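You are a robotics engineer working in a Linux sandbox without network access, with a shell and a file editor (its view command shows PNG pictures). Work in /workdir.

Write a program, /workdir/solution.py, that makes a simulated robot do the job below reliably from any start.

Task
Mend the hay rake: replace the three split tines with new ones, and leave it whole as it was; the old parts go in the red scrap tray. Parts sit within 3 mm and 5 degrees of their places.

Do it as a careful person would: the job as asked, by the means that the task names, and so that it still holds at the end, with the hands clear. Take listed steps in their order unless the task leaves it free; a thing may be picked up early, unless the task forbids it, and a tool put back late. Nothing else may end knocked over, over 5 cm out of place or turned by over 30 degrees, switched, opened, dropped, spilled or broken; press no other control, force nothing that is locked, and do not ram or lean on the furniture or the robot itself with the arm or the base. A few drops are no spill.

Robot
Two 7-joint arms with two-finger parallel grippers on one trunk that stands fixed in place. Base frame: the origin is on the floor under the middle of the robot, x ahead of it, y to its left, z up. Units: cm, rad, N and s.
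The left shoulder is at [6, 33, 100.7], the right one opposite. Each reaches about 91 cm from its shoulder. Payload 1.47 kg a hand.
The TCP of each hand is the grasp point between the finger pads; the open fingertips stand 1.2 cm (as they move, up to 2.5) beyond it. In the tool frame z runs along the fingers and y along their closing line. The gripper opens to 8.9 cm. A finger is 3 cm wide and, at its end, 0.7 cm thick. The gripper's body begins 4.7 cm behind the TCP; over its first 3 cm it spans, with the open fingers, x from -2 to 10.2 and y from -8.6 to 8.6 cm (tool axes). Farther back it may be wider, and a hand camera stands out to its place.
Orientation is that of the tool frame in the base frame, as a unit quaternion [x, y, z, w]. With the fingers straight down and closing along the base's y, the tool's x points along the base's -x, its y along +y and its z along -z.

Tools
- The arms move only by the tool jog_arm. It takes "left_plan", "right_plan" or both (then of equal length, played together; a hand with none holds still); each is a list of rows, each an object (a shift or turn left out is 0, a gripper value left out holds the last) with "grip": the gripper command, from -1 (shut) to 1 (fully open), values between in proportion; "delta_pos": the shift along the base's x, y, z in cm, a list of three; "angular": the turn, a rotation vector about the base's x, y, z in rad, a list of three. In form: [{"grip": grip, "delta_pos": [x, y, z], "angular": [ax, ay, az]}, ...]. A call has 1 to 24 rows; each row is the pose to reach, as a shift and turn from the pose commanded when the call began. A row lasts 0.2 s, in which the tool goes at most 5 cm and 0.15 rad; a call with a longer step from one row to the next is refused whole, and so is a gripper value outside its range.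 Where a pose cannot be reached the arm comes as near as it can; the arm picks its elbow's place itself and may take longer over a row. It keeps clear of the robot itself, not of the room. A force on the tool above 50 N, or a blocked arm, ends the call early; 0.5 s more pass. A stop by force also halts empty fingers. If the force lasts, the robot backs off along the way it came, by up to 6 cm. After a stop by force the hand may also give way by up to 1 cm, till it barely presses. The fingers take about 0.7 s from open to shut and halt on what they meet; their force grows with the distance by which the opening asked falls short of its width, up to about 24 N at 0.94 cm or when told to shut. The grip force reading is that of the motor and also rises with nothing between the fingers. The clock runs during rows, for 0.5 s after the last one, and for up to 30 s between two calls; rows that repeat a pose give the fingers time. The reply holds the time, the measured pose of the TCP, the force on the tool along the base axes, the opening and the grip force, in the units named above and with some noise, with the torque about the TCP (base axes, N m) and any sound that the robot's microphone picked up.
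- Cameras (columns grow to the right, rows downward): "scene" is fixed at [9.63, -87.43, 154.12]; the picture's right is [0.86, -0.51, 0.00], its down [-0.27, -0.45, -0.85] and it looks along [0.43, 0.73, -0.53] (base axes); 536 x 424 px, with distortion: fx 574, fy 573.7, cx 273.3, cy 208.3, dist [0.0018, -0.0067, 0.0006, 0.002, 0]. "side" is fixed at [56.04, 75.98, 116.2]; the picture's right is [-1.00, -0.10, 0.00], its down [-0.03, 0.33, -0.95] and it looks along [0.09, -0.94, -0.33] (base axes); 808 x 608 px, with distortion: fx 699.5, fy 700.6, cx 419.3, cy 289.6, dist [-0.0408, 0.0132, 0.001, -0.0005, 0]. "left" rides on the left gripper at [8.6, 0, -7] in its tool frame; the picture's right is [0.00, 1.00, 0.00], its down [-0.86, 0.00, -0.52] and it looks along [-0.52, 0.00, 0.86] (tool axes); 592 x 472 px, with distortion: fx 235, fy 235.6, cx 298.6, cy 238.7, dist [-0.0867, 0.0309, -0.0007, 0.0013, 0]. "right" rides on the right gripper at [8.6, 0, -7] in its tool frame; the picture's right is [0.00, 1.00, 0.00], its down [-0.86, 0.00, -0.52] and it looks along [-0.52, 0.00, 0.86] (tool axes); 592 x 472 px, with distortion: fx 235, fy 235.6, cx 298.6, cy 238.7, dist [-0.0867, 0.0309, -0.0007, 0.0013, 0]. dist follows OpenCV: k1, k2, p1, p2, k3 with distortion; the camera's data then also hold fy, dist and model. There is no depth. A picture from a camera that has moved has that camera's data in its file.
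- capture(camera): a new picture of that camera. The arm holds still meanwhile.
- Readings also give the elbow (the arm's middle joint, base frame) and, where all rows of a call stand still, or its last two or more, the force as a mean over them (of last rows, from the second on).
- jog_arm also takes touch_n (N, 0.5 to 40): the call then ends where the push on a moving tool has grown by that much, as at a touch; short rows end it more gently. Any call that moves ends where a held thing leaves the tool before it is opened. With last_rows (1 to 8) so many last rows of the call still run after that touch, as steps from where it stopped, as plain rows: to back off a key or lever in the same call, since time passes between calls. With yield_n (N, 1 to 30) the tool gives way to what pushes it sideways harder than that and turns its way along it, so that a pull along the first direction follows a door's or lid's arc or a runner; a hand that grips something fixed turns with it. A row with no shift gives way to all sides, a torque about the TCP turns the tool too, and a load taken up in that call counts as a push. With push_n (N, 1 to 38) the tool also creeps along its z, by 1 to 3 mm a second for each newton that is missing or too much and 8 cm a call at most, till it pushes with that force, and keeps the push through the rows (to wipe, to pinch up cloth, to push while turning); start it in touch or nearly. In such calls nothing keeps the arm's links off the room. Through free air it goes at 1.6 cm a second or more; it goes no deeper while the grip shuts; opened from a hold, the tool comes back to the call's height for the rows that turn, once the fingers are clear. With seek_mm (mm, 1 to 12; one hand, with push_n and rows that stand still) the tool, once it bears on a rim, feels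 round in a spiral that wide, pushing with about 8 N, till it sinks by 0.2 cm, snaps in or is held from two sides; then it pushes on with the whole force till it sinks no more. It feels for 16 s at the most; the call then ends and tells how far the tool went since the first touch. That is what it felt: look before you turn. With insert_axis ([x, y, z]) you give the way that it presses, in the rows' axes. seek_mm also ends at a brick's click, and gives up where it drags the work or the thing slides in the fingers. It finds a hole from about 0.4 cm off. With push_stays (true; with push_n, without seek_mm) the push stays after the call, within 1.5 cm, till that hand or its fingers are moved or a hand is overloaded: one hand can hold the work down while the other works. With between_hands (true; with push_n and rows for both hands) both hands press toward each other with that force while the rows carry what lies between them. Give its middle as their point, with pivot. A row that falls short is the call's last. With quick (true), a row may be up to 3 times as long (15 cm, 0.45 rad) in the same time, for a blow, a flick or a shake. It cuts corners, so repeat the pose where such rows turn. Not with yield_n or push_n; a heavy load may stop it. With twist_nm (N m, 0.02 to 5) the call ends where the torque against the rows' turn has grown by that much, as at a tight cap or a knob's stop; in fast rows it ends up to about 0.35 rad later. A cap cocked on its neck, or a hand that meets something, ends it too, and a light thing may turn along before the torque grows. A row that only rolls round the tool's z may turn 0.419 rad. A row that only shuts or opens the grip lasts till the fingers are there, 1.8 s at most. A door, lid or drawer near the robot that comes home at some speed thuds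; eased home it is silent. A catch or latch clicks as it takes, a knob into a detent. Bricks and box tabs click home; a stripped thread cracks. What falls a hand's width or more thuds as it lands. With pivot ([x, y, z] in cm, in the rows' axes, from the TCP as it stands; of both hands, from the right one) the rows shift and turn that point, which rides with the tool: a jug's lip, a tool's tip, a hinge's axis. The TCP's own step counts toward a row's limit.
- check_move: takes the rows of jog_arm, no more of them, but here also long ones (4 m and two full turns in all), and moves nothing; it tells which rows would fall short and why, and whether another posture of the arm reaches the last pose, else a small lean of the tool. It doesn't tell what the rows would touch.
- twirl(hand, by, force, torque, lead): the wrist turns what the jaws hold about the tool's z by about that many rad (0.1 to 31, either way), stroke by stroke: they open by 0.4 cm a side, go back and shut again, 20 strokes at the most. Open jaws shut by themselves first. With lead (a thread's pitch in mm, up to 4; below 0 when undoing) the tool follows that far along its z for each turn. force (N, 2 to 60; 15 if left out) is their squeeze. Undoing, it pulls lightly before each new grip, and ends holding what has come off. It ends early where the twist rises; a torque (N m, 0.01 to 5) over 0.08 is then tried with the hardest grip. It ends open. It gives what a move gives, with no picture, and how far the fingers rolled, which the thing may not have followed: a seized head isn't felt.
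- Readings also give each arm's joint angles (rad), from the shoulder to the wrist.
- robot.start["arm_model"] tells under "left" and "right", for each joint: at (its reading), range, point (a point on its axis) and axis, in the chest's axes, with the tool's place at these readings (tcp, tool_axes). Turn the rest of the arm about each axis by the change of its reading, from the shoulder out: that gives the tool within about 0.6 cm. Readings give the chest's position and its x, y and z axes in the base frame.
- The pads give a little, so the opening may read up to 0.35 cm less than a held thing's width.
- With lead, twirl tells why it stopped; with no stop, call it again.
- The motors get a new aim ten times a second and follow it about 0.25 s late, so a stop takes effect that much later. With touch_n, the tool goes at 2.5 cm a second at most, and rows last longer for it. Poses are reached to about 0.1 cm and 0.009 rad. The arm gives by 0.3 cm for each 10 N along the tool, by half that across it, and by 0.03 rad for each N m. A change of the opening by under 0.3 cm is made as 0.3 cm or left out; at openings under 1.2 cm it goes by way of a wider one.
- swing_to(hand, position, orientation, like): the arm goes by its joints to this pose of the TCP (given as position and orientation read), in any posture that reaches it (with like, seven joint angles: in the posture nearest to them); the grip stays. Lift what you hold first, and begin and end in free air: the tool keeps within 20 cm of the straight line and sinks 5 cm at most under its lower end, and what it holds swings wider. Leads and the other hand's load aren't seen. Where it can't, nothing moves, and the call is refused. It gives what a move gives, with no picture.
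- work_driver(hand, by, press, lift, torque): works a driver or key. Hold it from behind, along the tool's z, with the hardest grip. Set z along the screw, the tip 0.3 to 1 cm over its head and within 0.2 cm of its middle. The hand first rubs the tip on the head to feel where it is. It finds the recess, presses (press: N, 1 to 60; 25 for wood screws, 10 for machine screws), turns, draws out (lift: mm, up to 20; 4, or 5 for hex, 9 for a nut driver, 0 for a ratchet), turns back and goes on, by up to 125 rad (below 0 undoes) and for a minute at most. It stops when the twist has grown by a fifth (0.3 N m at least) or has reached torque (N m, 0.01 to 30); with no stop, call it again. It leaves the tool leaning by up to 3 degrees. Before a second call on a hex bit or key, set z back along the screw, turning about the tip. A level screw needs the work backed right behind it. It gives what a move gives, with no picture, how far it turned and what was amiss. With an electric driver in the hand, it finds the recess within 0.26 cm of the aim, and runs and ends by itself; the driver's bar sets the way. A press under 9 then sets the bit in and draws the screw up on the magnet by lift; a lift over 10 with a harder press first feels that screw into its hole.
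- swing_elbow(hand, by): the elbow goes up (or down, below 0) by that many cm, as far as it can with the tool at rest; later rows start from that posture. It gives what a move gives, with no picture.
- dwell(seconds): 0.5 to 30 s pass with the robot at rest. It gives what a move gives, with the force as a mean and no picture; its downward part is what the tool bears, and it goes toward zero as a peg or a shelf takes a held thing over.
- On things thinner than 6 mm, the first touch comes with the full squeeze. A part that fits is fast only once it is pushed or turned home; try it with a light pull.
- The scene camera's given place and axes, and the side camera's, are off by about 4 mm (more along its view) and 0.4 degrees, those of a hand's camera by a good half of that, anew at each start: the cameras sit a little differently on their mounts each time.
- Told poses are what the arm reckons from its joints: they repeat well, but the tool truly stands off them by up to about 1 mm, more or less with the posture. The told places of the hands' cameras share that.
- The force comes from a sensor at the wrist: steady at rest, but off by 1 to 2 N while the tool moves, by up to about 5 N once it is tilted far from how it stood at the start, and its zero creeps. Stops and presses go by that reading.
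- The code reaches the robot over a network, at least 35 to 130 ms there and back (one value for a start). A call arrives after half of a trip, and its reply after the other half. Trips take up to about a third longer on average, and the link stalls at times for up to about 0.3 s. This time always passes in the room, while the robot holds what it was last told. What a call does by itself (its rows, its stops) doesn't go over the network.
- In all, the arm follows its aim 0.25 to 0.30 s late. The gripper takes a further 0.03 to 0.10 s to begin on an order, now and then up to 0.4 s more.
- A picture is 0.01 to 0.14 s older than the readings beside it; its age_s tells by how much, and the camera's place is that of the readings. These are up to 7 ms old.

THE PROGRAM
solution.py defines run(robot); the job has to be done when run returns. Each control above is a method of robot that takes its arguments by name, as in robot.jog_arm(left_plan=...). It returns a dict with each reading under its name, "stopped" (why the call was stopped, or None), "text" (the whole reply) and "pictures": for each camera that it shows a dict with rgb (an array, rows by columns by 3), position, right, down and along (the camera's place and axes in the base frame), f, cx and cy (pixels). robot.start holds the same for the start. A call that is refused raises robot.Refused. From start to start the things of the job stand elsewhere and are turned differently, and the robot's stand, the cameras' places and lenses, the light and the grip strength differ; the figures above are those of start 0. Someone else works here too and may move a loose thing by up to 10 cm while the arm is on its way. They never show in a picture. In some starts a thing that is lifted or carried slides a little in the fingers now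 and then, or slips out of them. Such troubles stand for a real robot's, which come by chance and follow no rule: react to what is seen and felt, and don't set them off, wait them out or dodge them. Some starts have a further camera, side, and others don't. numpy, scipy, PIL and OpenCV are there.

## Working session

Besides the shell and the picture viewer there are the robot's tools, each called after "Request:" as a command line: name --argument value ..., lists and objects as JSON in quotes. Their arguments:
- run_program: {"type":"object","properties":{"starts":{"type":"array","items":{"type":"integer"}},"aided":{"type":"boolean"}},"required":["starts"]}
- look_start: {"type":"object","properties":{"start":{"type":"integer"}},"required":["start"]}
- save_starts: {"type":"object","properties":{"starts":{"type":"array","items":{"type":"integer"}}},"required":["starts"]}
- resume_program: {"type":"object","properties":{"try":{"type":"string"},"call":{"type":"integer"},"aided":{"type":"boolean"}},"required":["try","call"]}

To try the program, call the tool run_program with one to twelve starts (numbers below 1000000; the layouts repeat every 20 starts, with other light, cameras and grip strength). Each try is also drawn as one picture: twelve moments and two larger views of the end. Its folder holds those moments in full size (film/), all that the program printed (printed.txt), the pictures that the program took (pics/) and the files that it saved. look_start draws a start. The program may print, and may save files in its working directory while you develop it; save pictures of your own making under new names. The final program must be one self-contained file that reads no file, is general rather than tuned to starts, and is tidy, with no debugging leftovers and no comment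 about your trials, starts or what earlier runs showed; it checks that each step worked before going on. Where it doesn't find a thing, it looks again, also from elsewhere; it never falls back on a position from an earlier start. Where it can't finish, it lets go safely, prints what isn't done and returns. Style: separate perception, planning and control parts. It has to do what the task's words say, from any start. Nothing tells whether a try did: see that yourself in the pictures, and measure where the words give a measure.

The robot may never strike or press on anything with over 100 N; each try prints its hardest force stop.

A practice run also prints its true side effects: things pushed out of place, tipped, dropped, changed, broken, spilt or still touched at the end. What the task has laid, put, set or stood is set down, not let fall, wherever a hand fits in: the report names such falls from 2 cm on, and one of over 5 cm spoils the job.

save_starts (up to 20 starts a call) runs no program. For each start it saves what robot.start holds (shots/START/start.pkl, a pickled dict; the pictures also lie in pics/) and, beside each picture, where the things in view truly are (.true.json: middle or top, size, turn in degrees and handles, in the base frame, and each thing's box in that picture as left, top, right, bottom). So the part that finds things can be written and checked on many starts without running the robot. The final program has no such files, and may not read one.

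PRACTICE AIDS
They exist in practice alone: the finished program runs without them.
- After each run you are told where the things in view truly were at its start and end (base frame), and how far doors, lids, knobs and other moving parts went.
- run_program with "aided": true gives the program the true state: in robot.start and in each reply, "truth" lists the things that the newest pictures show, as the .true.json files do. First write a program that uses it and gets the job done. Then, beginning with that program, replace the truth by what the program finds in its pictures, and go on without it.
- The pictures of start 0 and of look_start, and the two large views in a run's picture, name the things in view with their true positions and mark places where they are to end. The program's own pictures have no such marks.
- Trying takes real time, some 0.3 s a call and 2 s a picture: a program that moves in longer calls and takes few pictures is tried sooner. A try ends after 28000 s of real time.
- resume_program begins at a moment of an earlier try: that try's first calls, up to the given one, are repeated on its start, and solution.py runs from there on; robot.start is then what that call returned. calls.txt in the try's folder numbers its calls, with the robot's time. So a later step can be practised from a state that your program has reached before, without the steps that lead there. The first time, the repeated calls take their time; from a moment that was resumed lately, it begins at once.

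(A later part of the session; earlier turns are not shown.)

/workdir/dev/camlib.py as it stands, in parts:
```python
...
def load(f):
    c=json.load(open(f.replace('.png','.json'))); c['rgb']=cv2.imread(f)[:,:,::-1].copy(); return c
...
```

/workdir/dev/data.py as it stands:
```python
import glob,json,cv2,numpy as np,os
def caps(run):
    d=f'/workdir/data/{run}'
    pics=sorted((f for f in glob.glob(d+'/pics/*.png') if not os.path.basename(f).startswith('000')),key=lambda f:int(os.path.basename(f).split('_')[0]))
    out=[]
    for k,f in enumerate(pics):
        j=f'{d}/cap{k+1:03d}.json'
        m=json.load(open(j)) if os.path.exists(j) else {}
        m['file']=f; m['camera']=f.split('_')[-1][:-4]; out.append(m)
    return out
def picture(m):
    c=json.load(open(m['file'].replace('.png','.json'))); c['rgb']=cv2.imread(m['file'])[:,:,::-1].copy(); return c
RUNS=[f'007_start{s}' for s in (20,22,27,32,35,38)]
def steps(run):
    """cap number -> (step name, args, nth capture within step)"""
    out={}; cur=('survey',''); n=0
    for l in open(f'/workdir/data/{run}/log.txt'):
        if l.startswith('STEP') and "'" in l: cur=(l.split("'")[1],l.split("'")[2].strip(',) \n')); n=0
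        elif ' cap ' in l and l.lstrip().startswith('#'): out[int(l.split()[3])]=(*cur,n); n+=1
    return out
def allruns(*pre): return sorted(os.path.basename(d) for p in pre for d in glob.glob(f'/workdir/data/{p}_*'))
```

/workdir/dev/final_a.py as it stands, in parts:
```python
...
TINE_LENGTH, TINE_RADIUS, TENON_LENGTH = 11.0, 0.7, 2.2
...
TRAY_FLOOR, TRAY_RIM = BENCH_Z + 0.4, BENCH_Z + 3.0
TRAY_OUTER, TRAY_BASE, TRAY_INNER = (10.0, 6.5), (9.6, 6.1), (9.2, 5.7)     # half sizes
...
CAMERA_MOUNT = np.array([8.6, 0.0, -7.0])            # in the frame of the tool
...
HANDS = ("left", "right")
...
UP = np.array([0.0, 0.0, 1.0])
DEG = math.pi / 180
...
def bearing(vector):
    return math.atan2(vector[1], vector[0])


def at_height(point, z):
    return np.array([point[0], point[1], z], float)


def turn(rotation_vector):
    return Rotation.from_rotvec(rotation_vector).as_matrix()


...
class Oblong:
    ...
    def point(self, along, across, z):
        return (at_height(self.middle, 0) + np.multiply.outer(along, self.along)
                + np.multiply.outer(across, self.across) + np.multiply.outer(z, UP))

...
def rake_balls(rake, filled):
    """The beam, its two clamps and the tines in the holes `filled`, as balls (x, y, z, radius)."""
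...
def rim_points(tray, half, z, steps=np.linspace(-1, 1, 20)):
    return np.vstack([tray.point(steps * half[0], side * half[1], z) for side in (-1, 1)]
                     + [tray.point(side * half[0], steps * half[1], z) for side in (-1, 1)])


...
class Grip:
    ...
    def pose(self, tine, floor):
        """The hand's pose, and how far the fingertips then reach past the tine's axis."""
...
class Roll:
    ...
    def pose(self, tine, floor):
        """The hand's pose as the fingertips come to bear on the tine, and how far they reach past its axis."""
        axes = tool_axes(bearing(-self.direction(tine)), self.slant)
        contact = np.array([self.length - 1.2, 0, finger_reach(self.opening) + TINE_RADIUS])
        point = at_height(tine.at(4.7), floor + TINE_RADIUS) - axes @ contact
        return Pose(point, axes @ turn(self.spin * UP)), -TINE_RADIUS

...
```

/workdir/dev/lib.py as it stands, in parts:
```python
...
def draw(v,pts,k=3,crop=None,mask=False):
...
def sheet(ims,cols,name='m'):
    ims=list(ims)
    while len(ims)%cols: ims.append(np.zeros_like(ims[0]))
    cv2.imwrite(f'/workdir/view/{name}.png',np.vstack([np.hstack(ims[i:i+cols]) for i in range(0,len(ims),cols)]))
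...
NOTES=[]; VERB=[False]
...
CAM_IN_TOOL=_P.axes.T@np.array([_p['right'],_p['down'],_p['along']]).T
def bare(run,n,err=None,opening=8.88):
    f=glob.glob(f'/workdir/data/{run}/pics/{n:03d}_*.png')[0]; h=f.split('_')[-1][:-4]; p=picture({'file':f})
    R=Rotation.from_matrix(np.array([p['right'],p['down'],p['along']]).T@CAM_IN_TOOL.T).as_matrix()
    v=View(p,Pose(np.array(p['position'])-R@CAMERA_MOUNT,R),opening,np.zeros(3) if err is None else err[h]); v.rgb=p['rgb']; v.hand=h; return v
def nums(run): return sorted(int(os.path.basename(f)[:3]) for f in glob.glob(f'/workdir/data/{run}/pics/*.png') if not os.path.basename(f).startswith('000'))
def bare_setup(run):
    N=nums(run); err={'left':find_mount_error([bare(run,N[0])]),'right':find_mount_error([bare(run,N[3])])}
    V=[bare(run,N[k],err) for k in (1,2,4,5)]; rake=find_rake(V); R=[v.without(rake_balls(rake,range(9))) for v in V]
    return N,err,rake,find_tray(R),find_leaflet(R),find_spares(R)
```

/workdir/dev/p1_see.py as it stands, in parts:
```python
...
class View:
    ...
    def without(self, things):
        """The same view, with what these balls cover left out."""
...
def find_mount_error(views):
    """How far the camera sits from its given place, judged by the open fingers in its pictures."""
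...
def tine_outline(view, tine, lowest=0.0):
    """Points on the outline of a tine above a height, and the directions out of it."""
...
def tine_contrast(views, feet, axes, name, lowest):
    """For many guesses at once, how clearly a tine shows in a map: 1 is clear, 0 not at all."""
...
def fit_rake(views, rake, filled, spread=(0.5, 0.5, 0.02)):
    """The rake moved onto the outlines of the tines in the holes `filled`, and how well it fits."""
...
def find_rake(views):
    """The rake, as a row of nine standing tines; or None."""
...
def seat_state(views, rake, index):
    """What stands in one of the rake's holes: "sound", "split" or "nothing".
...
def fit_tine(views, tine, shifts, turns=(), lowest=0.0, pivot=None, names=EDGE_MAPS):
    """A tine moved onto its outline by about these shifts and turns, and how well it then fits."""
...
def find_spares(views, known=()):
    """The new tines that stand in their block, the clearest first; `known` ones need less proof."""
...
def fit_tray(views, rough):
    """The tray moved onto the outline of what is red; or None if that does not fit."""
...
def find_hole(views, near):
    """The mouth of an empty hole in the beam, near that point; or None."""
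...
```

View /workdir/view/m.png

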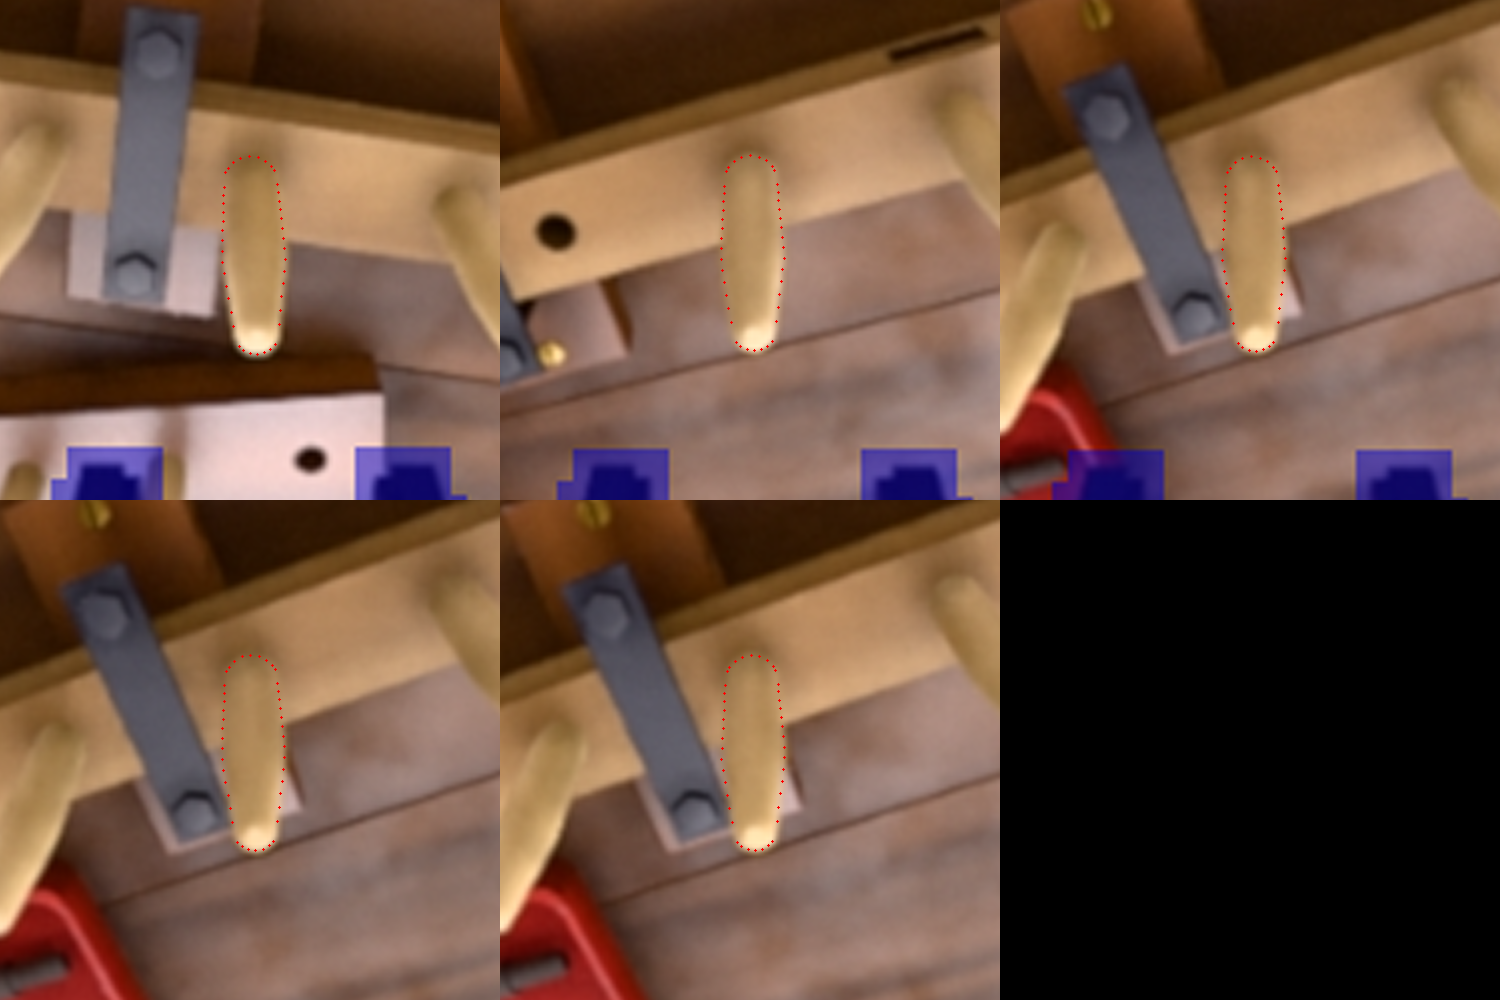

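```bash
cd /workdir/dev && export OMP_NUM_THREADS=1 OPENBLAS_NUM_THREADS=1 && cat > t44.py <<'E'
from lib import *
out=[]
for run in allruns(*sys.argv[1:]):
    NOTES.clear()
    N,err,rake,tray,leaf,sp=bare_setup(run)
    info={a[0]:round(float(a[2] if a[0]=='rake' else a[1]),2) for a in NOTES if a[0] in('rake','tray','leaflet')}
    info['rakescore']=[round(float(a[1]),2) for a in NOTES if a[0]=='rake'][0]
    spn=[(round(float(a[1]),2),round(float(a[2]),2)) for a in NOTES if a[0]=='spare?'][:4]
    NOTES.clear()
    V=[bare(run,N[k],err) for k in (1,2,4,5)]; [seat_state(V,rake,i) for i in range(9)]
    a=np.array([x[2:4] for x in NOTES]); NOTES.clear()
    V=[bare(run,n,err) for n in N[-4:]]; [seat_state(V,rake,i) for i in range(9)]
    b=np.array([x[2:4] for x in NOTES])
    pr=[];em=[]
    for n in N:
        f=glob.glob(f'/workdir/data/{run}/pics/{n:03d}_*.json')[0]; c=json.load(open(f))
        R=Rotation.from_matrix(np.array([c['right'],c['down'],c['along']]).T@CAM_IN_TOOL.T).as_matrix(); p=np.array(c['position'])-R@CAMERA_MOUNT
        if abs(p[2]-96.45)>0.25 or R[2,2]>-0.99: continue
        for i in (2,3,7):
            if np.linalg.norm(p[:2]-rake.seat(i).foot[:2])<0.5:
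                v=bare(run,n,err,opening=2.8)
                def m(j):
                    seat=rake.seat(j); t,s=fit_tine([v],seat,np.diag([0.05,0.05,0.5]),0.01*np.eye(3)[:2],TENON_LENGTH)
                    return round(s,2),find_hole([v],seat.foot) is not None
                pr.append(m(i))
                if i==3: em.append(m(2))
    snd=[0,1,4,5,6,8]
    print(run,info,spn,'survey sup %.2f dark %.2f/%.2f'%(a[:,0].min(),a[snd,1].max(),a[[2,3,7],1].min()),'end %.2f %.2f'%(b[:,0].min(),b[:,1].max()),' '.join(f'{s}{"H"*h}' for s,h in pr),'| empty',' '.join(f'{s}{"H"*h}' for s,h in em),flush=True)
E
(python t44.py 014 017 > o1.txt &  python t44.py 016 018 > o2.txt; wait); cat o1.txt o2.txt | sed "s/'//g"
```

```text
014_start120 {rake: 0.77, tray: 0.67, leaflet: 0.85, rakescore: 0.78} [(0.81, 0.73), (0.78, 0.75), (0.76, 0.76), (0.59, 0.0)] survey sup 0.83 dark -0.11/1.35 end 0.87 -0.09 0.76 0.69 | empty 0.41H
014_start121 {rake: 0.9, tray: 0.81, leaflet: 0.88, rakescore: 0.74} [(0.87, 0.93), (0.87, 0.89), (0.86, 0.89), (0.57, 0.37)] survey sup 0.86 dark -0.08/1.29 end 0.83 -0.07 0.74 0.82 0.72 | empty 0.36H
014_start122 {rake: 0.9, tray: 0.83, leaflet: 0.86, rakescore: 0.75} [(0.84, 0.88), (0.84, 0.89), (0.81, 0.78), (0.6, 0.88)] survey sup 0.86 dark -0.06/1.50 end 0.46 0.35 0.72 0.81 | empty 0.43H
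014_start123 {rake: 0.88, tray: 0.88, leaflet: 0.86, rakescore: 0.7} [(0.85, 0.96), (0.82, 0.84), (0.82, 0.77), (0.59, 0.39)] survey sup 0.83 dark -0.17/1.21 end 0.41 0.70 0.86 0.9 | empty 0.46H
014_start124 {rake: 0.86, tray: 0.89, leaflet: 0.75, rakescore: 0.64} [(0.87, 0.88), (0.84, 0.88), (0.82, 0.95), (0.44, 0.7)] survey sup 0.72 dark -0.24/1.05 end 0.82 -0.19 0.91 0.88 0.92 | empty 0.37H
014_start125 {rake: 0.86, tray: 0.89, leaflet: 0.85, rakescore: 0.7} [(0.86, 0.88), (0.85, 0.88), (0.84, 0.93), (0.55, 0.64)] survey sup 0.81 dark -0.14/1.26 end 0.79 0.03 0.76 0.81 0.77 | empty 0.43H
014_start126 {rake: 0.89, tray: 0.94, leaflet: 0.89, rakescore: 0.7} [(0.85, 0.97), (0.82, 0.94), (0.82, 0.94), (0.59, 0.36)] survey sup 0.79 dark -0.35/1.09 end 0.82 -0.31 0.94 0.93 0.94 | empty 0.5H
014_start127 {rake: 0.87, tray: 0.79, leaflet: 0.86, rakescore: 0.7} [(0.88, 0.94), (0.87, 0.88), (0.86, 0.94), (0.51, 0.45)] survey sup 0.82 dark -0.24/1.12 end 0.81 -0.21 0.82 0.83 0.82 | empty 0.39H
014_start128 {rake: 0.88, tray: 0.89, leaflet: 0.86, rakescore: 0.68} [(0.87, 0.94), (0.86, 0.9), (0.85, 0.8), (0.49, 0.23)] survey sup 0.76 dark -0.23/1.04 end 0.77 -0.21 0.79 0.78 0.87 | empty 0.37H
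014_start129 {rake: 0.77, tray: 0.87, leaflet: 0.86, rakescore: 0.75} [(0.87, 0.76), (0.7, 0.88), (0.6, 0.34), (0.57, 0.79)] survey sup 0.74 dark -0.26/1.16 end 0.69 -0.21 0.81 0.78 0.67 | empty 0.31H
014_start130 {rake: 0.92, tray: 0.83, leaflet: 0.83, rakescore: 0.75} [(0.84, 0.92), (0.82, 0.9), (0.78, 0.84), (0.45, 0.08)] survey sup 0.84 dark -0.08/1.34 end 0.82 -0.09 0.68 0.72 0.66 | empty 0.38H
014_start131 {rake: 0.89, tray: 0.87, leaflet: 0.85, rakescore: 0.7} [(0.87, 0.91), (0.85, 0.92), (0.85, 0.95), (0.52, 0.32)] survey sup 0.76 dark -0.24/1.12 end 0.81 -0.24 0.89 0.92 0.89 | empty 0.32H
017_start140 {rake: 0.91, tray: 0.55, leaflet: 0.8, rakescore: 0.8} [(0.85, 0.74), (0.82, 0.73), (0.8, 0.82), (0.51, 0.5)] survey sup 0.79 dark -0.34/1.17 end 0.82 -0.27 0.89 0.87 0.9 | empty 0.36H
017_start141 {rake: 0.92, tray: 0.9, leaflet: 0.9, rakescore: 0.74} [(0.86, 0.97), (0.85, 0.89), (0.85, 0.91), (0.46, 0.41)] survey sup 0.84 dark -0.16/1.24 end 0.85 -0.08 0.78 0.84 0.79 | empty 0.28H
017_start142 {rake: 0.88, tray: 0.9, leaflet: 0.8, rakescore: 0.71} [(0.8, 0.94), (0.79, 0.91), (0.77, 0.86), (0.59, 0.25)] survey sup 0.81 dark -0.33/1.17 end 0.82 -0.24 0.89 0.91 0.89 | empty 0.33H
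017_start143 {rake: 0.88, tray: 0.79, leaflet: 0.79, rakescore: 0.67} [(0.79, 0.88), (0.78, 0.9), (0.76, 0.92), (0.57, 0.45)] survey sup 0.74 dark -0.27/1.18 end 0.78 -0.26 0.86 0.94 0.94 | empty 0.39H
017_start144 {rake: 0.88, tray: 0.84, leaflet: 0.84, rakescore: 0.75} [(0.87, 0.9), (0.85, 0.87), (0.84, 0.9), (0.53, 0.37)] survey sup 0.84 dark -0.03/1.41 end 0.80 -0.03 0.86 0.79 0.63 | empty 0.38H
017_start145 {rake: 0.78, tray: 0.71, leaflet: 0.92, rakescore: 0.74} [(0.86, 0.68), (0.85, 0.83), (0.84, 0.9), (0.54, 0.17)] survey sup 0.67 dark -0.01/1.34 end 0.74 0.02 0.79 0.73 0.71 | empty 0.4H
017_start146 {rake: 0.82, tray: 0.75, leaflet: 0.87, rakescore: 0.72} [(0.88, 0.81), (0.87, 0.88), (0.87, 0.81), (0.54, 0.36)] survey sup 0.69 dark -0.16/1.23 end 0.74 -0.14 0.92 0.9 0.88 | empty 0.44H
017_start147 {rake: 0.88, tray: 0.82, leaflet: 0.88, rakescore: 0.72} [(0.88, 0.97), (0.88, 0.87), (0.87, 0.91), (0.47, 0.41)] survey sup 0.76 dark -0.20/1.16 end 0.77 -0.16 0.77 0.85 0.8 | empty 0.35H
017_start148 {rake: 0.84, tray: 0.95, leaflet: 0.8, rakescore: 0.63} [(0.86, 0.79), (0.84, 0.82), (0.84, 0.81), (0.51, 0.16)] survey sup 0.68 dark -0.25/1.03 end 0.66 -0.24 0.93 0.91 0.93 | empty 0.3H
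017_start149 {rake: 0.89, tray: 0.91, leaflet: 0.85, rakescore: 0.71} [(0.85, 0.84), (0.68, 0.9), (0.66, 0.73), (0.5, 0.12)] survey sup 0.83 dark -0.30/1.20 end 0.81 -0.24 0.74 0.83 0.81 | empty 0.36H
017_start150 {rake: 0.81, tray: 0.86, leaflet: 0.85, rakescore: 0.78} [(0.83, 0.85), (0.8, 0.9), (0.79, 0.8), (0.59, 0.36)] survey sup 0.75 dark -0.22/1.24 end 0.75 -0.18 0.81 0.82 0.75 | empty 0.4H
017_start151 {rake: 0.86, tray: 0.87, leaflet: 0.84, rakescore: 0.72} [(0.87, 0.9), (0.84, 0.88), (0.84, 0.95), (0.42, 0.62)] survey sup 0.78 dark -0.13/1.34 end 0.80 -0.12 0.68 0.71 0.55 | empty 0.29H
016_start122 {rake: 0.89, tray: 0.89, leaflet: 0.84, rakescore: 0.74} [(0.83, 0.9), (0.83, 0.88), (0.81, 0.71), (0.54, 0.32)] survey sup 0.86 dark -0.07/1.47 end 0.82 -0.04 0.7 0.7 0.65 | empty 0.4H
016_start123 {rake: 0.89, tray: 0.83, leaflet: 0.86, rakescore: 0.71} [(0.84, 0.92), (0.82, 0.82), (0.81, 0.86), (0.6, 0.45)] survey sup 0.80 dark -0.18/1.24 end 0.77 -0.02 0.86 0.81 0.85 | empty 0.34H
016_start132 {rake: 0.9, tray: 0.93, leaflet: 0.8, rakescore: 0.67} [(0.8, 0.96), (0.76, 0.87), (0.69, 0.93), (0.47, 0.51)] survey sup 0.84 dark -0.28/1.13 end 0.83 -0.24 0.93 0.94 0.94 | empty 0.28H
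016_start133 {rake: 0.89, tray: 0.95, leaflet: 0.84, rakescore: 0.69} [(0.8, 0.88), (0.78, 0.88), (0.76, 0.88), (0.53, 0.3)] survey sup 0.82 dark -0.19/1.21 end 0.82 -0.11 0.89 0.94 0.93 | empty 0.48H
016_start134 {rake: 0.84, tray: 0.89, leaflet: 0.87, rakescore: 0.71} [(0.87, 0.96), (0.86, 0.9), (0.85, 0.88), (0.48, 0.79)] survey sup 0.76 dark -0.20/1.30 end 0.73 -0.19 0.57 0.75 0.67 | empty 0.24H
016_start135 {rake: 0.78, tray: 0.73, leaflet: 0.9, rakescore: 0.7} [(0.75, 0.91), (0.51, 0.83), (0.48, 0.78), (0.44, 0.0)] survey sup 0.73 dark -0.05/1.37 end 0.79 0.02 0.84 0.72 0.75 | empty 0.46H
016_start136 {rake: 0.7, tray: 0.62, leaflet: 0.84, rakescore: 0.71} [(0.86, 0.74), (0.84, 0.86), (0.82, 0.7), (0.61, 0.0)] survey sup 0.71 dark -0.15/1.24 end 0.61 -0.12 0.59 0.75 0.6 | empty 0.32H
016_start137 {rake: 0.86, tray: 0.82, leaflet: 0.86, rakescore: 0.76} [(0.85, 0.94), (0.84, 0.93), (0.82, 0.93), (0.53, 0.06)] survey sup 0.76 dark -0.22/1.30 end 0.77 -0.08 0.79 0.85 0.73 | empty 0.4H
016_start138 {rake: 0.89, tray: 0.87, leaflet: 0.89, rakescore: 0.73} [(0.84, 0.95), (0.83, 0.93), (0.83, 0.87), (0.44, 0.47)] survey sup 0.78 dark -0.19/1.25 end 0.78 -0.05 0.78 0.77 0.79 | empty 0.4H
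016_start139 {rake: 0.89, tray: 0.64, leaflet: 0.84, rakescore: 0.79} [(0.86, 0.82), (0.84, 0.84), (0.83, 0.8), (0.52, 0.64)] survey sup 0.81 dark -0.32/1.19 end 0.81 -0.20 0.86 0.86 0.89 | empty 0.32H
018_start152 {rake: 0.9, tray: 0.9, leaflet: 0.8, rakescore: 0.74} [(0.83, 0.94), (0.81, 0.92), (0.7, 0.87), (0.46, 0.44)] survey sup 0.83 dark -0.23/1.25 end 0.82 -0.21 0.87 0.88 0.84 | empty 0.41H
018_start153 {rake: 0.92, tray: 0.75, leaflet: 0.84, rakescore: 0.75} [(0.87, 0.91), (0.86, 0.9), (0.81, 0.95), (0.6, 0.32)] survey sup 0.85 dark -0.01/1.35 end 0.86 -0.02 0.67 0.75 0.71 | empty 0.46H
018_start154 {rake: 0.88, tray: 0.83, leaflet: 0.82, rakescore: 0.71} [(0.89, 0.98), (0.88, 0.96), (0.88, 0.96), (0.49, 0.79)] survey sup 0.79 dark -0.11/1.36 end 0.79 -0.07 0.64 0.62 0.48 0.48 0.51 | empty 0.35H
018_start155 {rake: 0.88, tray: 0.92, leaflet: 0.8, rakescore: 0.62} [(0.7, 0.88), (0.48, 0.25), (0.48, 0.78), (0.44, 0.89)] survey sup 0.82 dark -0.17/1.16 end 0.76 -0.03 0.86 0.9 0.9 | empty 0.48H
018_start156 {rake: 0.83, tray: 0.88, leaflet: 0.87, rakescore: 0.74} [(0.88, 0.9), (0.86, 0.89), (0.84, 0.81), (0.56, 0.72)] survey sup 0.76 dark -0.22/1.05 end 0.80 -0.22 0.9 0.82 0.89 | empty 0.32H
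018_start157 {rake: 0.87, tray: 0.8, leaflet: 0.83, rakescore: 0.74} [(0.85, 0.96), (0.84, 0.89), (0.82, 0.89), (0.62, 0.59)] survey sup 0.78 dark -0.25/1.28 end 0.82 -0.17 0.85 0.82 0.76 | empty 0.37H
018_start158 {rake: 0.89, tray: 0.89, leaflet: 0.84, rakescore: 0.67} [(0.83, 0.88), (0.82, 0.9), (0.82, 0.89), (0.5, 0.36)] survey sup 0.80 dark -0.30/1.20 end 0.83 -0.15 0.88 0.94 0.94 | empty 0.36H
018_start159 {rake: 0.92, tray: 0.63, leaflet: 0.84, rakescore: 0.78} [(0.85, 0.88), (0.82, 0.83), (0.8, 0.91), (0.49, 0.61)] survey sup 0.84 dark -0.12/1.33 end 0.85 -0.09 0.54 0.78 0.68 | empty 0.26H
018_start160 {rake: 0.9, tray: 0.82, leaflet: 0.87, rakescore: 0.78} [(0.84, 0.85), (0.83, 0.84), (0.82, 0.8), (0.51, 0.32)] survey sup 0.79 dark -0.35/1.16 end 0.79 -0.30 0.94 0.93 0.94 | empty 0.31H
018_start161 {rake: 0.84, tray: 0.86, leaflet: 0.89, rakescore: 0.69} [(0.83, 0.84), (0.81, 0.91), (0.81, 0.93), (0.53, 0.21)] survey sup 0.77 dark -0.19/1.22 end 0.80 -0.05 0.78 0.85 0.91 | empty 0.44H
018_start162 {rake: 0.88, tray: 0.95, leaflet: 0.84, rakescore: 0.77} [(0.85, 0.86), (0.84, 0.83), (0.82, 0.8), (0.51, 0.22)] survey sup 0.82 dark -0.24/1.28 end 0.81 -0.16 0.82 0.82 0.7 | empty 0.48H
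018_start163 {rake: 0.9, tray: 0.96, leaflet: 0.82, rakescore: 0.67} [(0.83, 0.9), (0.82, 0.9), (0.81, 0.87), (0.6, 0.48)] survey sup 0.83 dark -0.25/1.10 end 0.80 -0.19 0.9 0.94 0.94 | empty 0.44H
```

```bash
cd /workdir/dev && export OMP_NUM_THREADS=1 OPENBLAS_NUM_THREADS=1 && cat > t45.py <<'E'
from lib import *
ims=[]
for run in ('017_start140','016_start136','018_start159'):
    N,err,rake,tray,leaf,sp=bare_setup(run); print(run,err,tray)
    for k in (1,2,4,5):
        v=bare(run,N[k],err).without(rake_balls(rake,range(9)))
        NOTES.clear(); t=fit_tray([v],tray); print('  ',NOTES, round(fit_rake([v],rake,range(9))[1],2), fit_rake([v],rake,range(9))[0].middle-rake.middle)
        ims.append(draw(v,[rim_points(tray,TRAY_OUTER,TRAY_RIM)],k=2,crop=(at_height(tray.middle,76),400,300),mask=True))
sheet(ims,4)
E
python t45.py
```

```text
017_start140 {'left': array([-0.34,  0.09,  0.44]), 'right': array([-0.07, -0.04, -0.11])} Oblong(middle=array([ 74.35, -15.55,   0.  ]), angle=np.float64(1.6992855904691435))
   [('tray', np.float64(0.8125), array([-0.55,  0.18,  0.02]))] 0.0 [0. 0. 0.]
   [('tray', np.float64(0.8333333333333334), array([-0.61,  0.27,  0.02]))] 0.0 [0. 0. 0.]
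   [('tray', np.float64(0.7837837837837838), array([ 0.47, -0.2 ,  0.02]))] 0.0 [0. 0. 0.]
   [('tray', np.float64(0.7096774193548387), array([ 0.04,  0.11, -0.03]))] 0.0 [0. 0. 0.]
016_start136 {'left': array([ 0.21, -0.4 , -0.04]), 'right': array([ 0.14, -0.1 ,  0.02])} Oblong(middle=array([ 58.12, -26.47,   0.  ]), angle=np.float64(1.5913856777316442))
   [('tray', np.float64(0.0), array([0., 0., 0.]))] 0.0 [0. 0. 0.]
   [('tray', np.float64(0.8888888888888888), array([-0.33,  0.43, -0.  ]))] 0.0 [0. 0. 0.]
   [('tray', np.float64(0.8695652173913043), array([ 0.06, -0.17, -0.  ]))] 0.0 [0. 0. 0.]
   [('tray', np.float64(0.8333333333333334), array([ 0.07,  0.04, -0.  ]))] 0.0 [0. 0. 0.]
018_start159 {'left': array([ 0.08, -0.07, -0.42]), 'right': array([ 0.16,  0.06, -0.09])} Oblong(middle=array([75.04, -6.88,  0.  ]), angle=np.float64(1.5828624231412294))
   [('tray', np.float64(0.7857142857142857), array([-0.38,  0.25,  0.04]))] 0.0 [0. 0. 0.]
   [('tray', np.float64(0.7407407407407407), array([-0.28,  0.26,  0.01]))] 0.0 [0. 0. 0.]
   [('tray', np.float64(0.7), array([-0.13, -0.52,  0.05]))] 0.0 [0. 0. 0.]
   [('tray', np.float64(0.696969696969697), array([-0.22,  0.05,  0.04]))] 0.0 [0. 0. 0.]
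```

View /workdir/view/m.png

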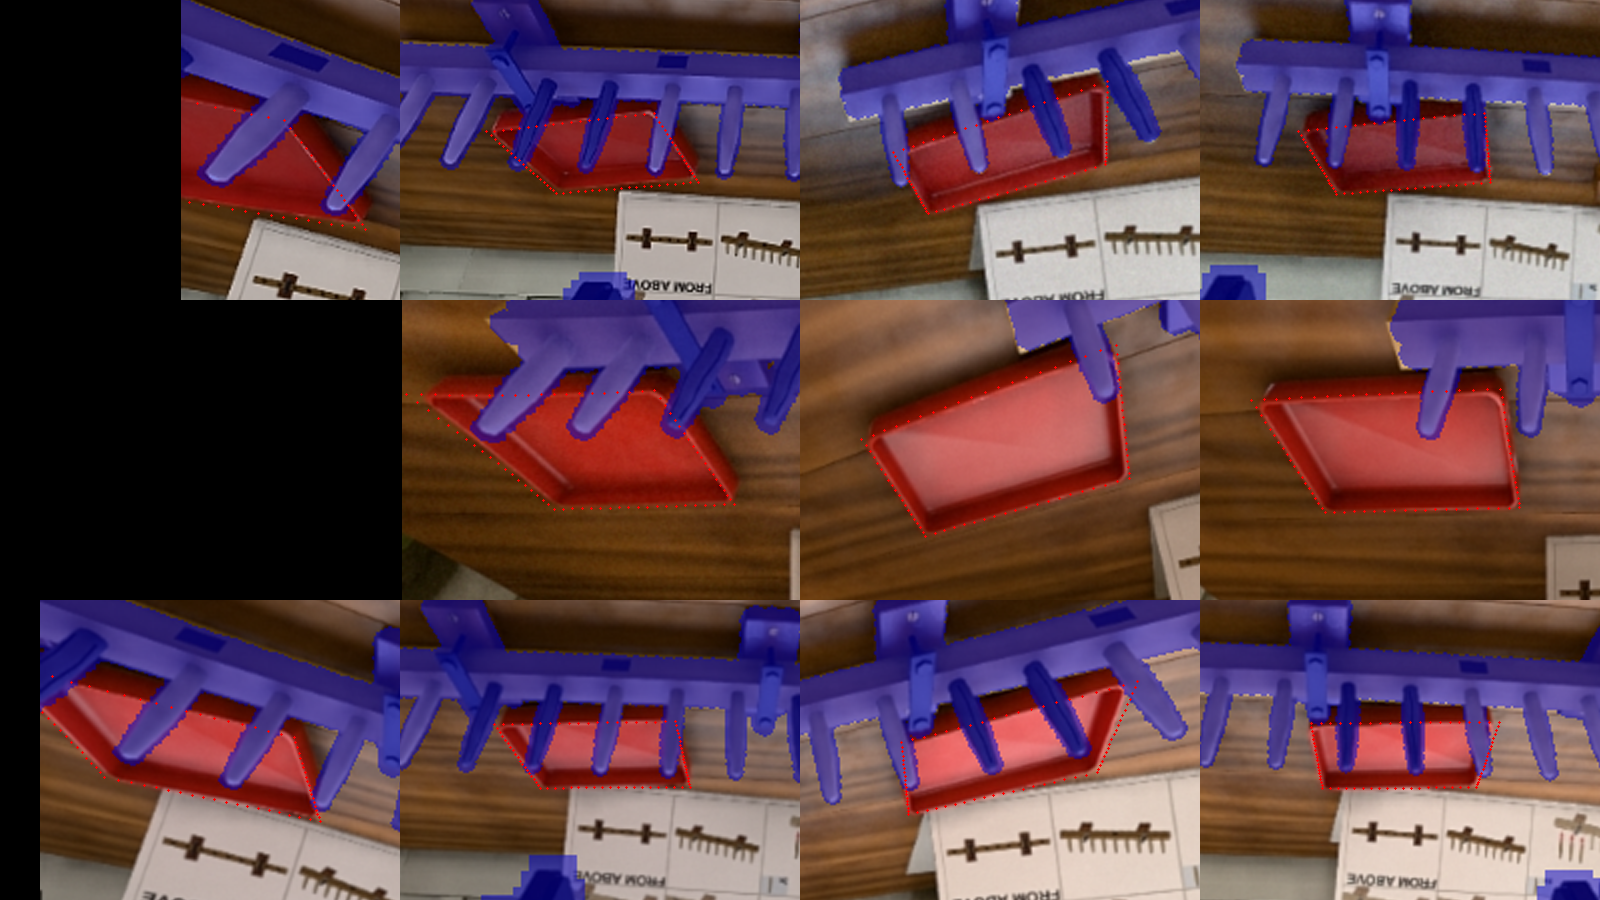

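```bash
cd /workdir/dev && export OMP_NUM_THREADS=1 OPENBLAS_NUM_THREADS=1 && cat > t46.py <<'E'
from lib import *
rng=np.random.default_rng(1)
rows=[]
for run in allruns(*sys.argv[2:]):
    N=nums(run); err={'left':find_mount_error([bare(run,N[0])]),'right':find_mount_error([bare(run,N[3])])}
    V0=[bare(run,N[k],err) for k in (1,2,4,5)]; rake0=find_rake(V0)
    for name,V1 in (('survey',V0),('end',[bare(run,n,err) for n in N[-4:]])):
      for sig in (0,0.35):
        e={h:turn(rng.normal(size=3)*sig*DEG) for h in HANDS}
        V=[copy.copy(v) for v in V1]
        for v in V: v.axes=v.axes@e[v.hand]
        rake,rs=fit_rake(V,rake0,range(9))
        for i in list(range(9))+[0.5,2.5,3.5,4.5,5.5,7.5]:
            tine,s=fit_tine(V,rake.seat(i),np.diag([0.15,0.15,0.4]),0.02*np.eye(3)[:2],TENON_LENGTH)
            c=[float(tine_contrast(V,rake.seat(i).foot[None],UP,m,TENON_LENGTH)[0]) for m in('pale','dark')]
            kind='fake' if i%1 else 'split' if name=='survey' and i in(2,3,7) else 'sound'
            rows.append((run,name,sig,i,kind,rs,s,*c))
pickle.dump(rows,open(sys.argv[1],'wb'))
E
(python t46.py r1.pkl 014 017 &  python t46.py r2.pkl 016 018; wait); python - <<'E'
import pickle,numpy as np
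np.set_printoptions(precision=2,suppress=True)
R=pickle.load(open('r1.pkl','rb'))+pickle.load(open('r2.pkl','rb'))
E=[r for r in R if r[0] in('014_start122','014_start123') and r[1]=='end' and r[3] in(2,3,7)]
for r in E: print(r[:5],np.array(r[5:]))
for sig in (0,0.35):
  for kind in('sound','split','fake'):
    a=np.array([r[5:] for r in R if r[2]==sig and r[4]==kind and r not in E])
    a=np.c_[a,a[:,1]+np.maximum(a[:,2],a[:,3])]
    print(sig,kind,len(a)); print(np.percentile(a,[0,1,50,99,100],axis=0).T)
E
```

```text
('014_start122', 'end', 0, 2, 'sound') [ 0.84  0.46 -0.07  0.03]
('014_start122', 'end', 0, 3, 'sound') [ 0.84  0.87  0.78 -0.45]
('014_start122', 'end', 0, 7, 'sound') [ 0.84  0.88  0.72 -0.33]
('014_start122', 'end', 0.35, 2, 'sound') [ 0.8   0.49 -0.18  0.12]
('014_start122', 'end', 0.35, 3, 'sound') [ 0.8   0.87  0.76 -0.42]
('014_start122', 'end', 0.35, 7, 'sound') [ 0.8   0.9   0.74 -0.34]
('014_start123', 'end', 0, 2, 'sound') [ 0.82  0.37 -0.19 -0.13]
('014_start123', 'end', 0, 3, 'sound') [ 0.82  0.87  0.82 -0.65]
('014_start123', 'end', 0, 7, 'sound') [ 0.82  0.87  0.77 -0.62]
('014_start123', 'end', 0.35, 2, 'sound') [ 0.8   0.37 -0.18 -0.15]
('014_start123', 'end', 0.35, 3, 'sound') [ 0.8   0.83  0.82 -0.66]
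('014_start123', 'end', 0.35, 7, 'sound') [ 0.8   0.86  0.77 -0.63]
0 sound 684
[[ 0.7   0.76  0.88  0.92  0.92]
 [ 0.61  0.7   0.87  0.96  0.97]
 [ 0.61  0.65  0.78  0.88  0.9 ]
 [-0.74 -0.72 -0.53 -0.12  0.01]
 [ 1.33  1.43  1.65  1.8   1.83]]
0 split 138
[[ 0.7   0.7   0.88  0.92  0.92]
 [ 0.7   0.73  0.87  0.97  0.97]
 [-0.59 -0.54 -0.25  0.23  0.27]
 [ 0.31  0.32  0.66  0.83  0.85]
 [ 1.1   1.15  1.53  1.77  1.79]]
0 fake 552
[[ 0.7   0.73  0.88  0.92  0.92]
 [ 0.04  0.06  0.2   0.37  0.43]
 [-0.52 -0.45 -0.25  0.06  0.23]
 [-0.54 -0.33 -0.09  0.09  0.15]
 [-0.12 -0.1   0.11  0.39  0.48]]
0.35 sound 684
[[ 0.5   0.56  0.78  0.96  0.96]
 [ 0.47  0.56  0.84  0.96  0.97]
 [ 0.02  0.37  0.77  0.87  0.89]
 [-0.74 -0.72 -0.53 -0.12  0.02]
 [ 0.63  1.01  1.6   1.8   1.84]]
0.35 split 138
[[ 0.5   0.5   0.73  0.9   0.9 ]
 [ 0.54  0.57  0.85  0.95  0.95]
 [-0.56 -0.52 -0.25  0.21  0.25]
 [ 0.08  0.21  0.63  0.82  0.84]
 [ 0.69  0.94  1.46  1.76  1.76]]
0.35 fake 552
[[ 0.5   0.53  0.77  0.93  0.96]
 [ 0.02  0.07  0.21  0.4   0.43]
 [-0.56 -0.46 -0.26  0.04  0.25]
 [-0.52 -0.36 -0.09  0.1   0.16]
 [-0.09 -0.08  0.12  0.41  0.53]]
```

```bash
cd /workdir/dev && export OMP_NUM_THREADS=1 OPENBLAS_NUM_THREADS=1 && cat > t47.py <<'E'
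from lib import *
run='018_start159'
N,err,rake,tray,leaf,sp=bare_setup(run); print([s.foot for s in sp],leaf)
ims=[]
for k,n in enumerate(N):
    v=bare(run,n,err,opening=3.4)
    if v.hand=='left' and v.pose.point[0]>66:
        NOTES.clear(); f=find_spares([v.without(rake_balls(rake,range(9)))],sp)
        print(k+1,v.pose.point,round(math.degrees(math.acos(-v.pose.axes[2,2]))),round(bearing(-v.pose.axes[:,0])/DEG),[(round(float(a[1]),2),round(float(a[2]),2),a[3][:2].round(1).tolist()) for a in NOTES if a[2]>0.5], len(f))
        ims.append(cv2.resize(draw(v,[tine_outline(v,t,TENON_LENGTH)[0] for t in f],k=1,mask=True),None,fx=0.8,fy=0.8))
sheet(ims[:9],3)
E
python t47.py
```

```text
[array([71.38, 25.82, 74.8 ]), array([75.13, 35.08, 74.8 ]), array([73.04, 30.48, 74.8 ])] Oblong(middle=array([88.13,  6.8 ,  0.  ]), angle=np.float64(1.403546638049796))
28 [71.23 25.75 96.37] 0 64 [(0.72, 0.91, [71.0, 25.8]), (0.67, 0.7, [74.8, 35.0]), (0.61, 0.55, [72.6, 29.9]), (0.47, 0.53, [76.0, 37.4])] 2
29 [70.93 25.76 90.43] 0 64 [(0.73, 0.85, [71.0, 25.9]), (0.68, 0.61, [74.4, 34.1])] 1
30 [70.98 25.83 90.56] 0 64 [(0.64, 0.65, [72.4, 29.0]), (0.61, 0.82, [77.3, 39.1]), (0.56, 0.75, [75.5, 35.4]), (0.49, 0.58, [79.8, 44.6])] 2
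35 [74.58 34.83 95.96] 24 42 [(0.74, 0.89, [72.8, 30.5]), (0.74, 0.85, [74.7, 35.1])] 2
36 [72.5  30.46 95.96] 24 18 [(0.74, 0.91, [72.8, 30.5]), (0.74, 0.89, [74.6, 35.1])] 2
37 [72.6  30.4  90.02] 24 18 [(0.74, 0.91, [72.7, 30.5]), (0.71, 0.88, [74.5, 35.0])] 2
38 [72.4  30.47 90.  ] 24 18 [(0.71, 0.9, [74.5, 35.0])] 1
43 [74.38 34.86 95.94] 24 42 [(0.74, 0.91, [74.7, 35.1])] 1
44 [74.42 34.87 90.07] 24 42 [(0.73, 0.87, [74.6, 35.1])] 1
45 [74.43 34.93 89.98] 24 42 [(0.62, 0.52, [79.4, 39.5])] 0
```

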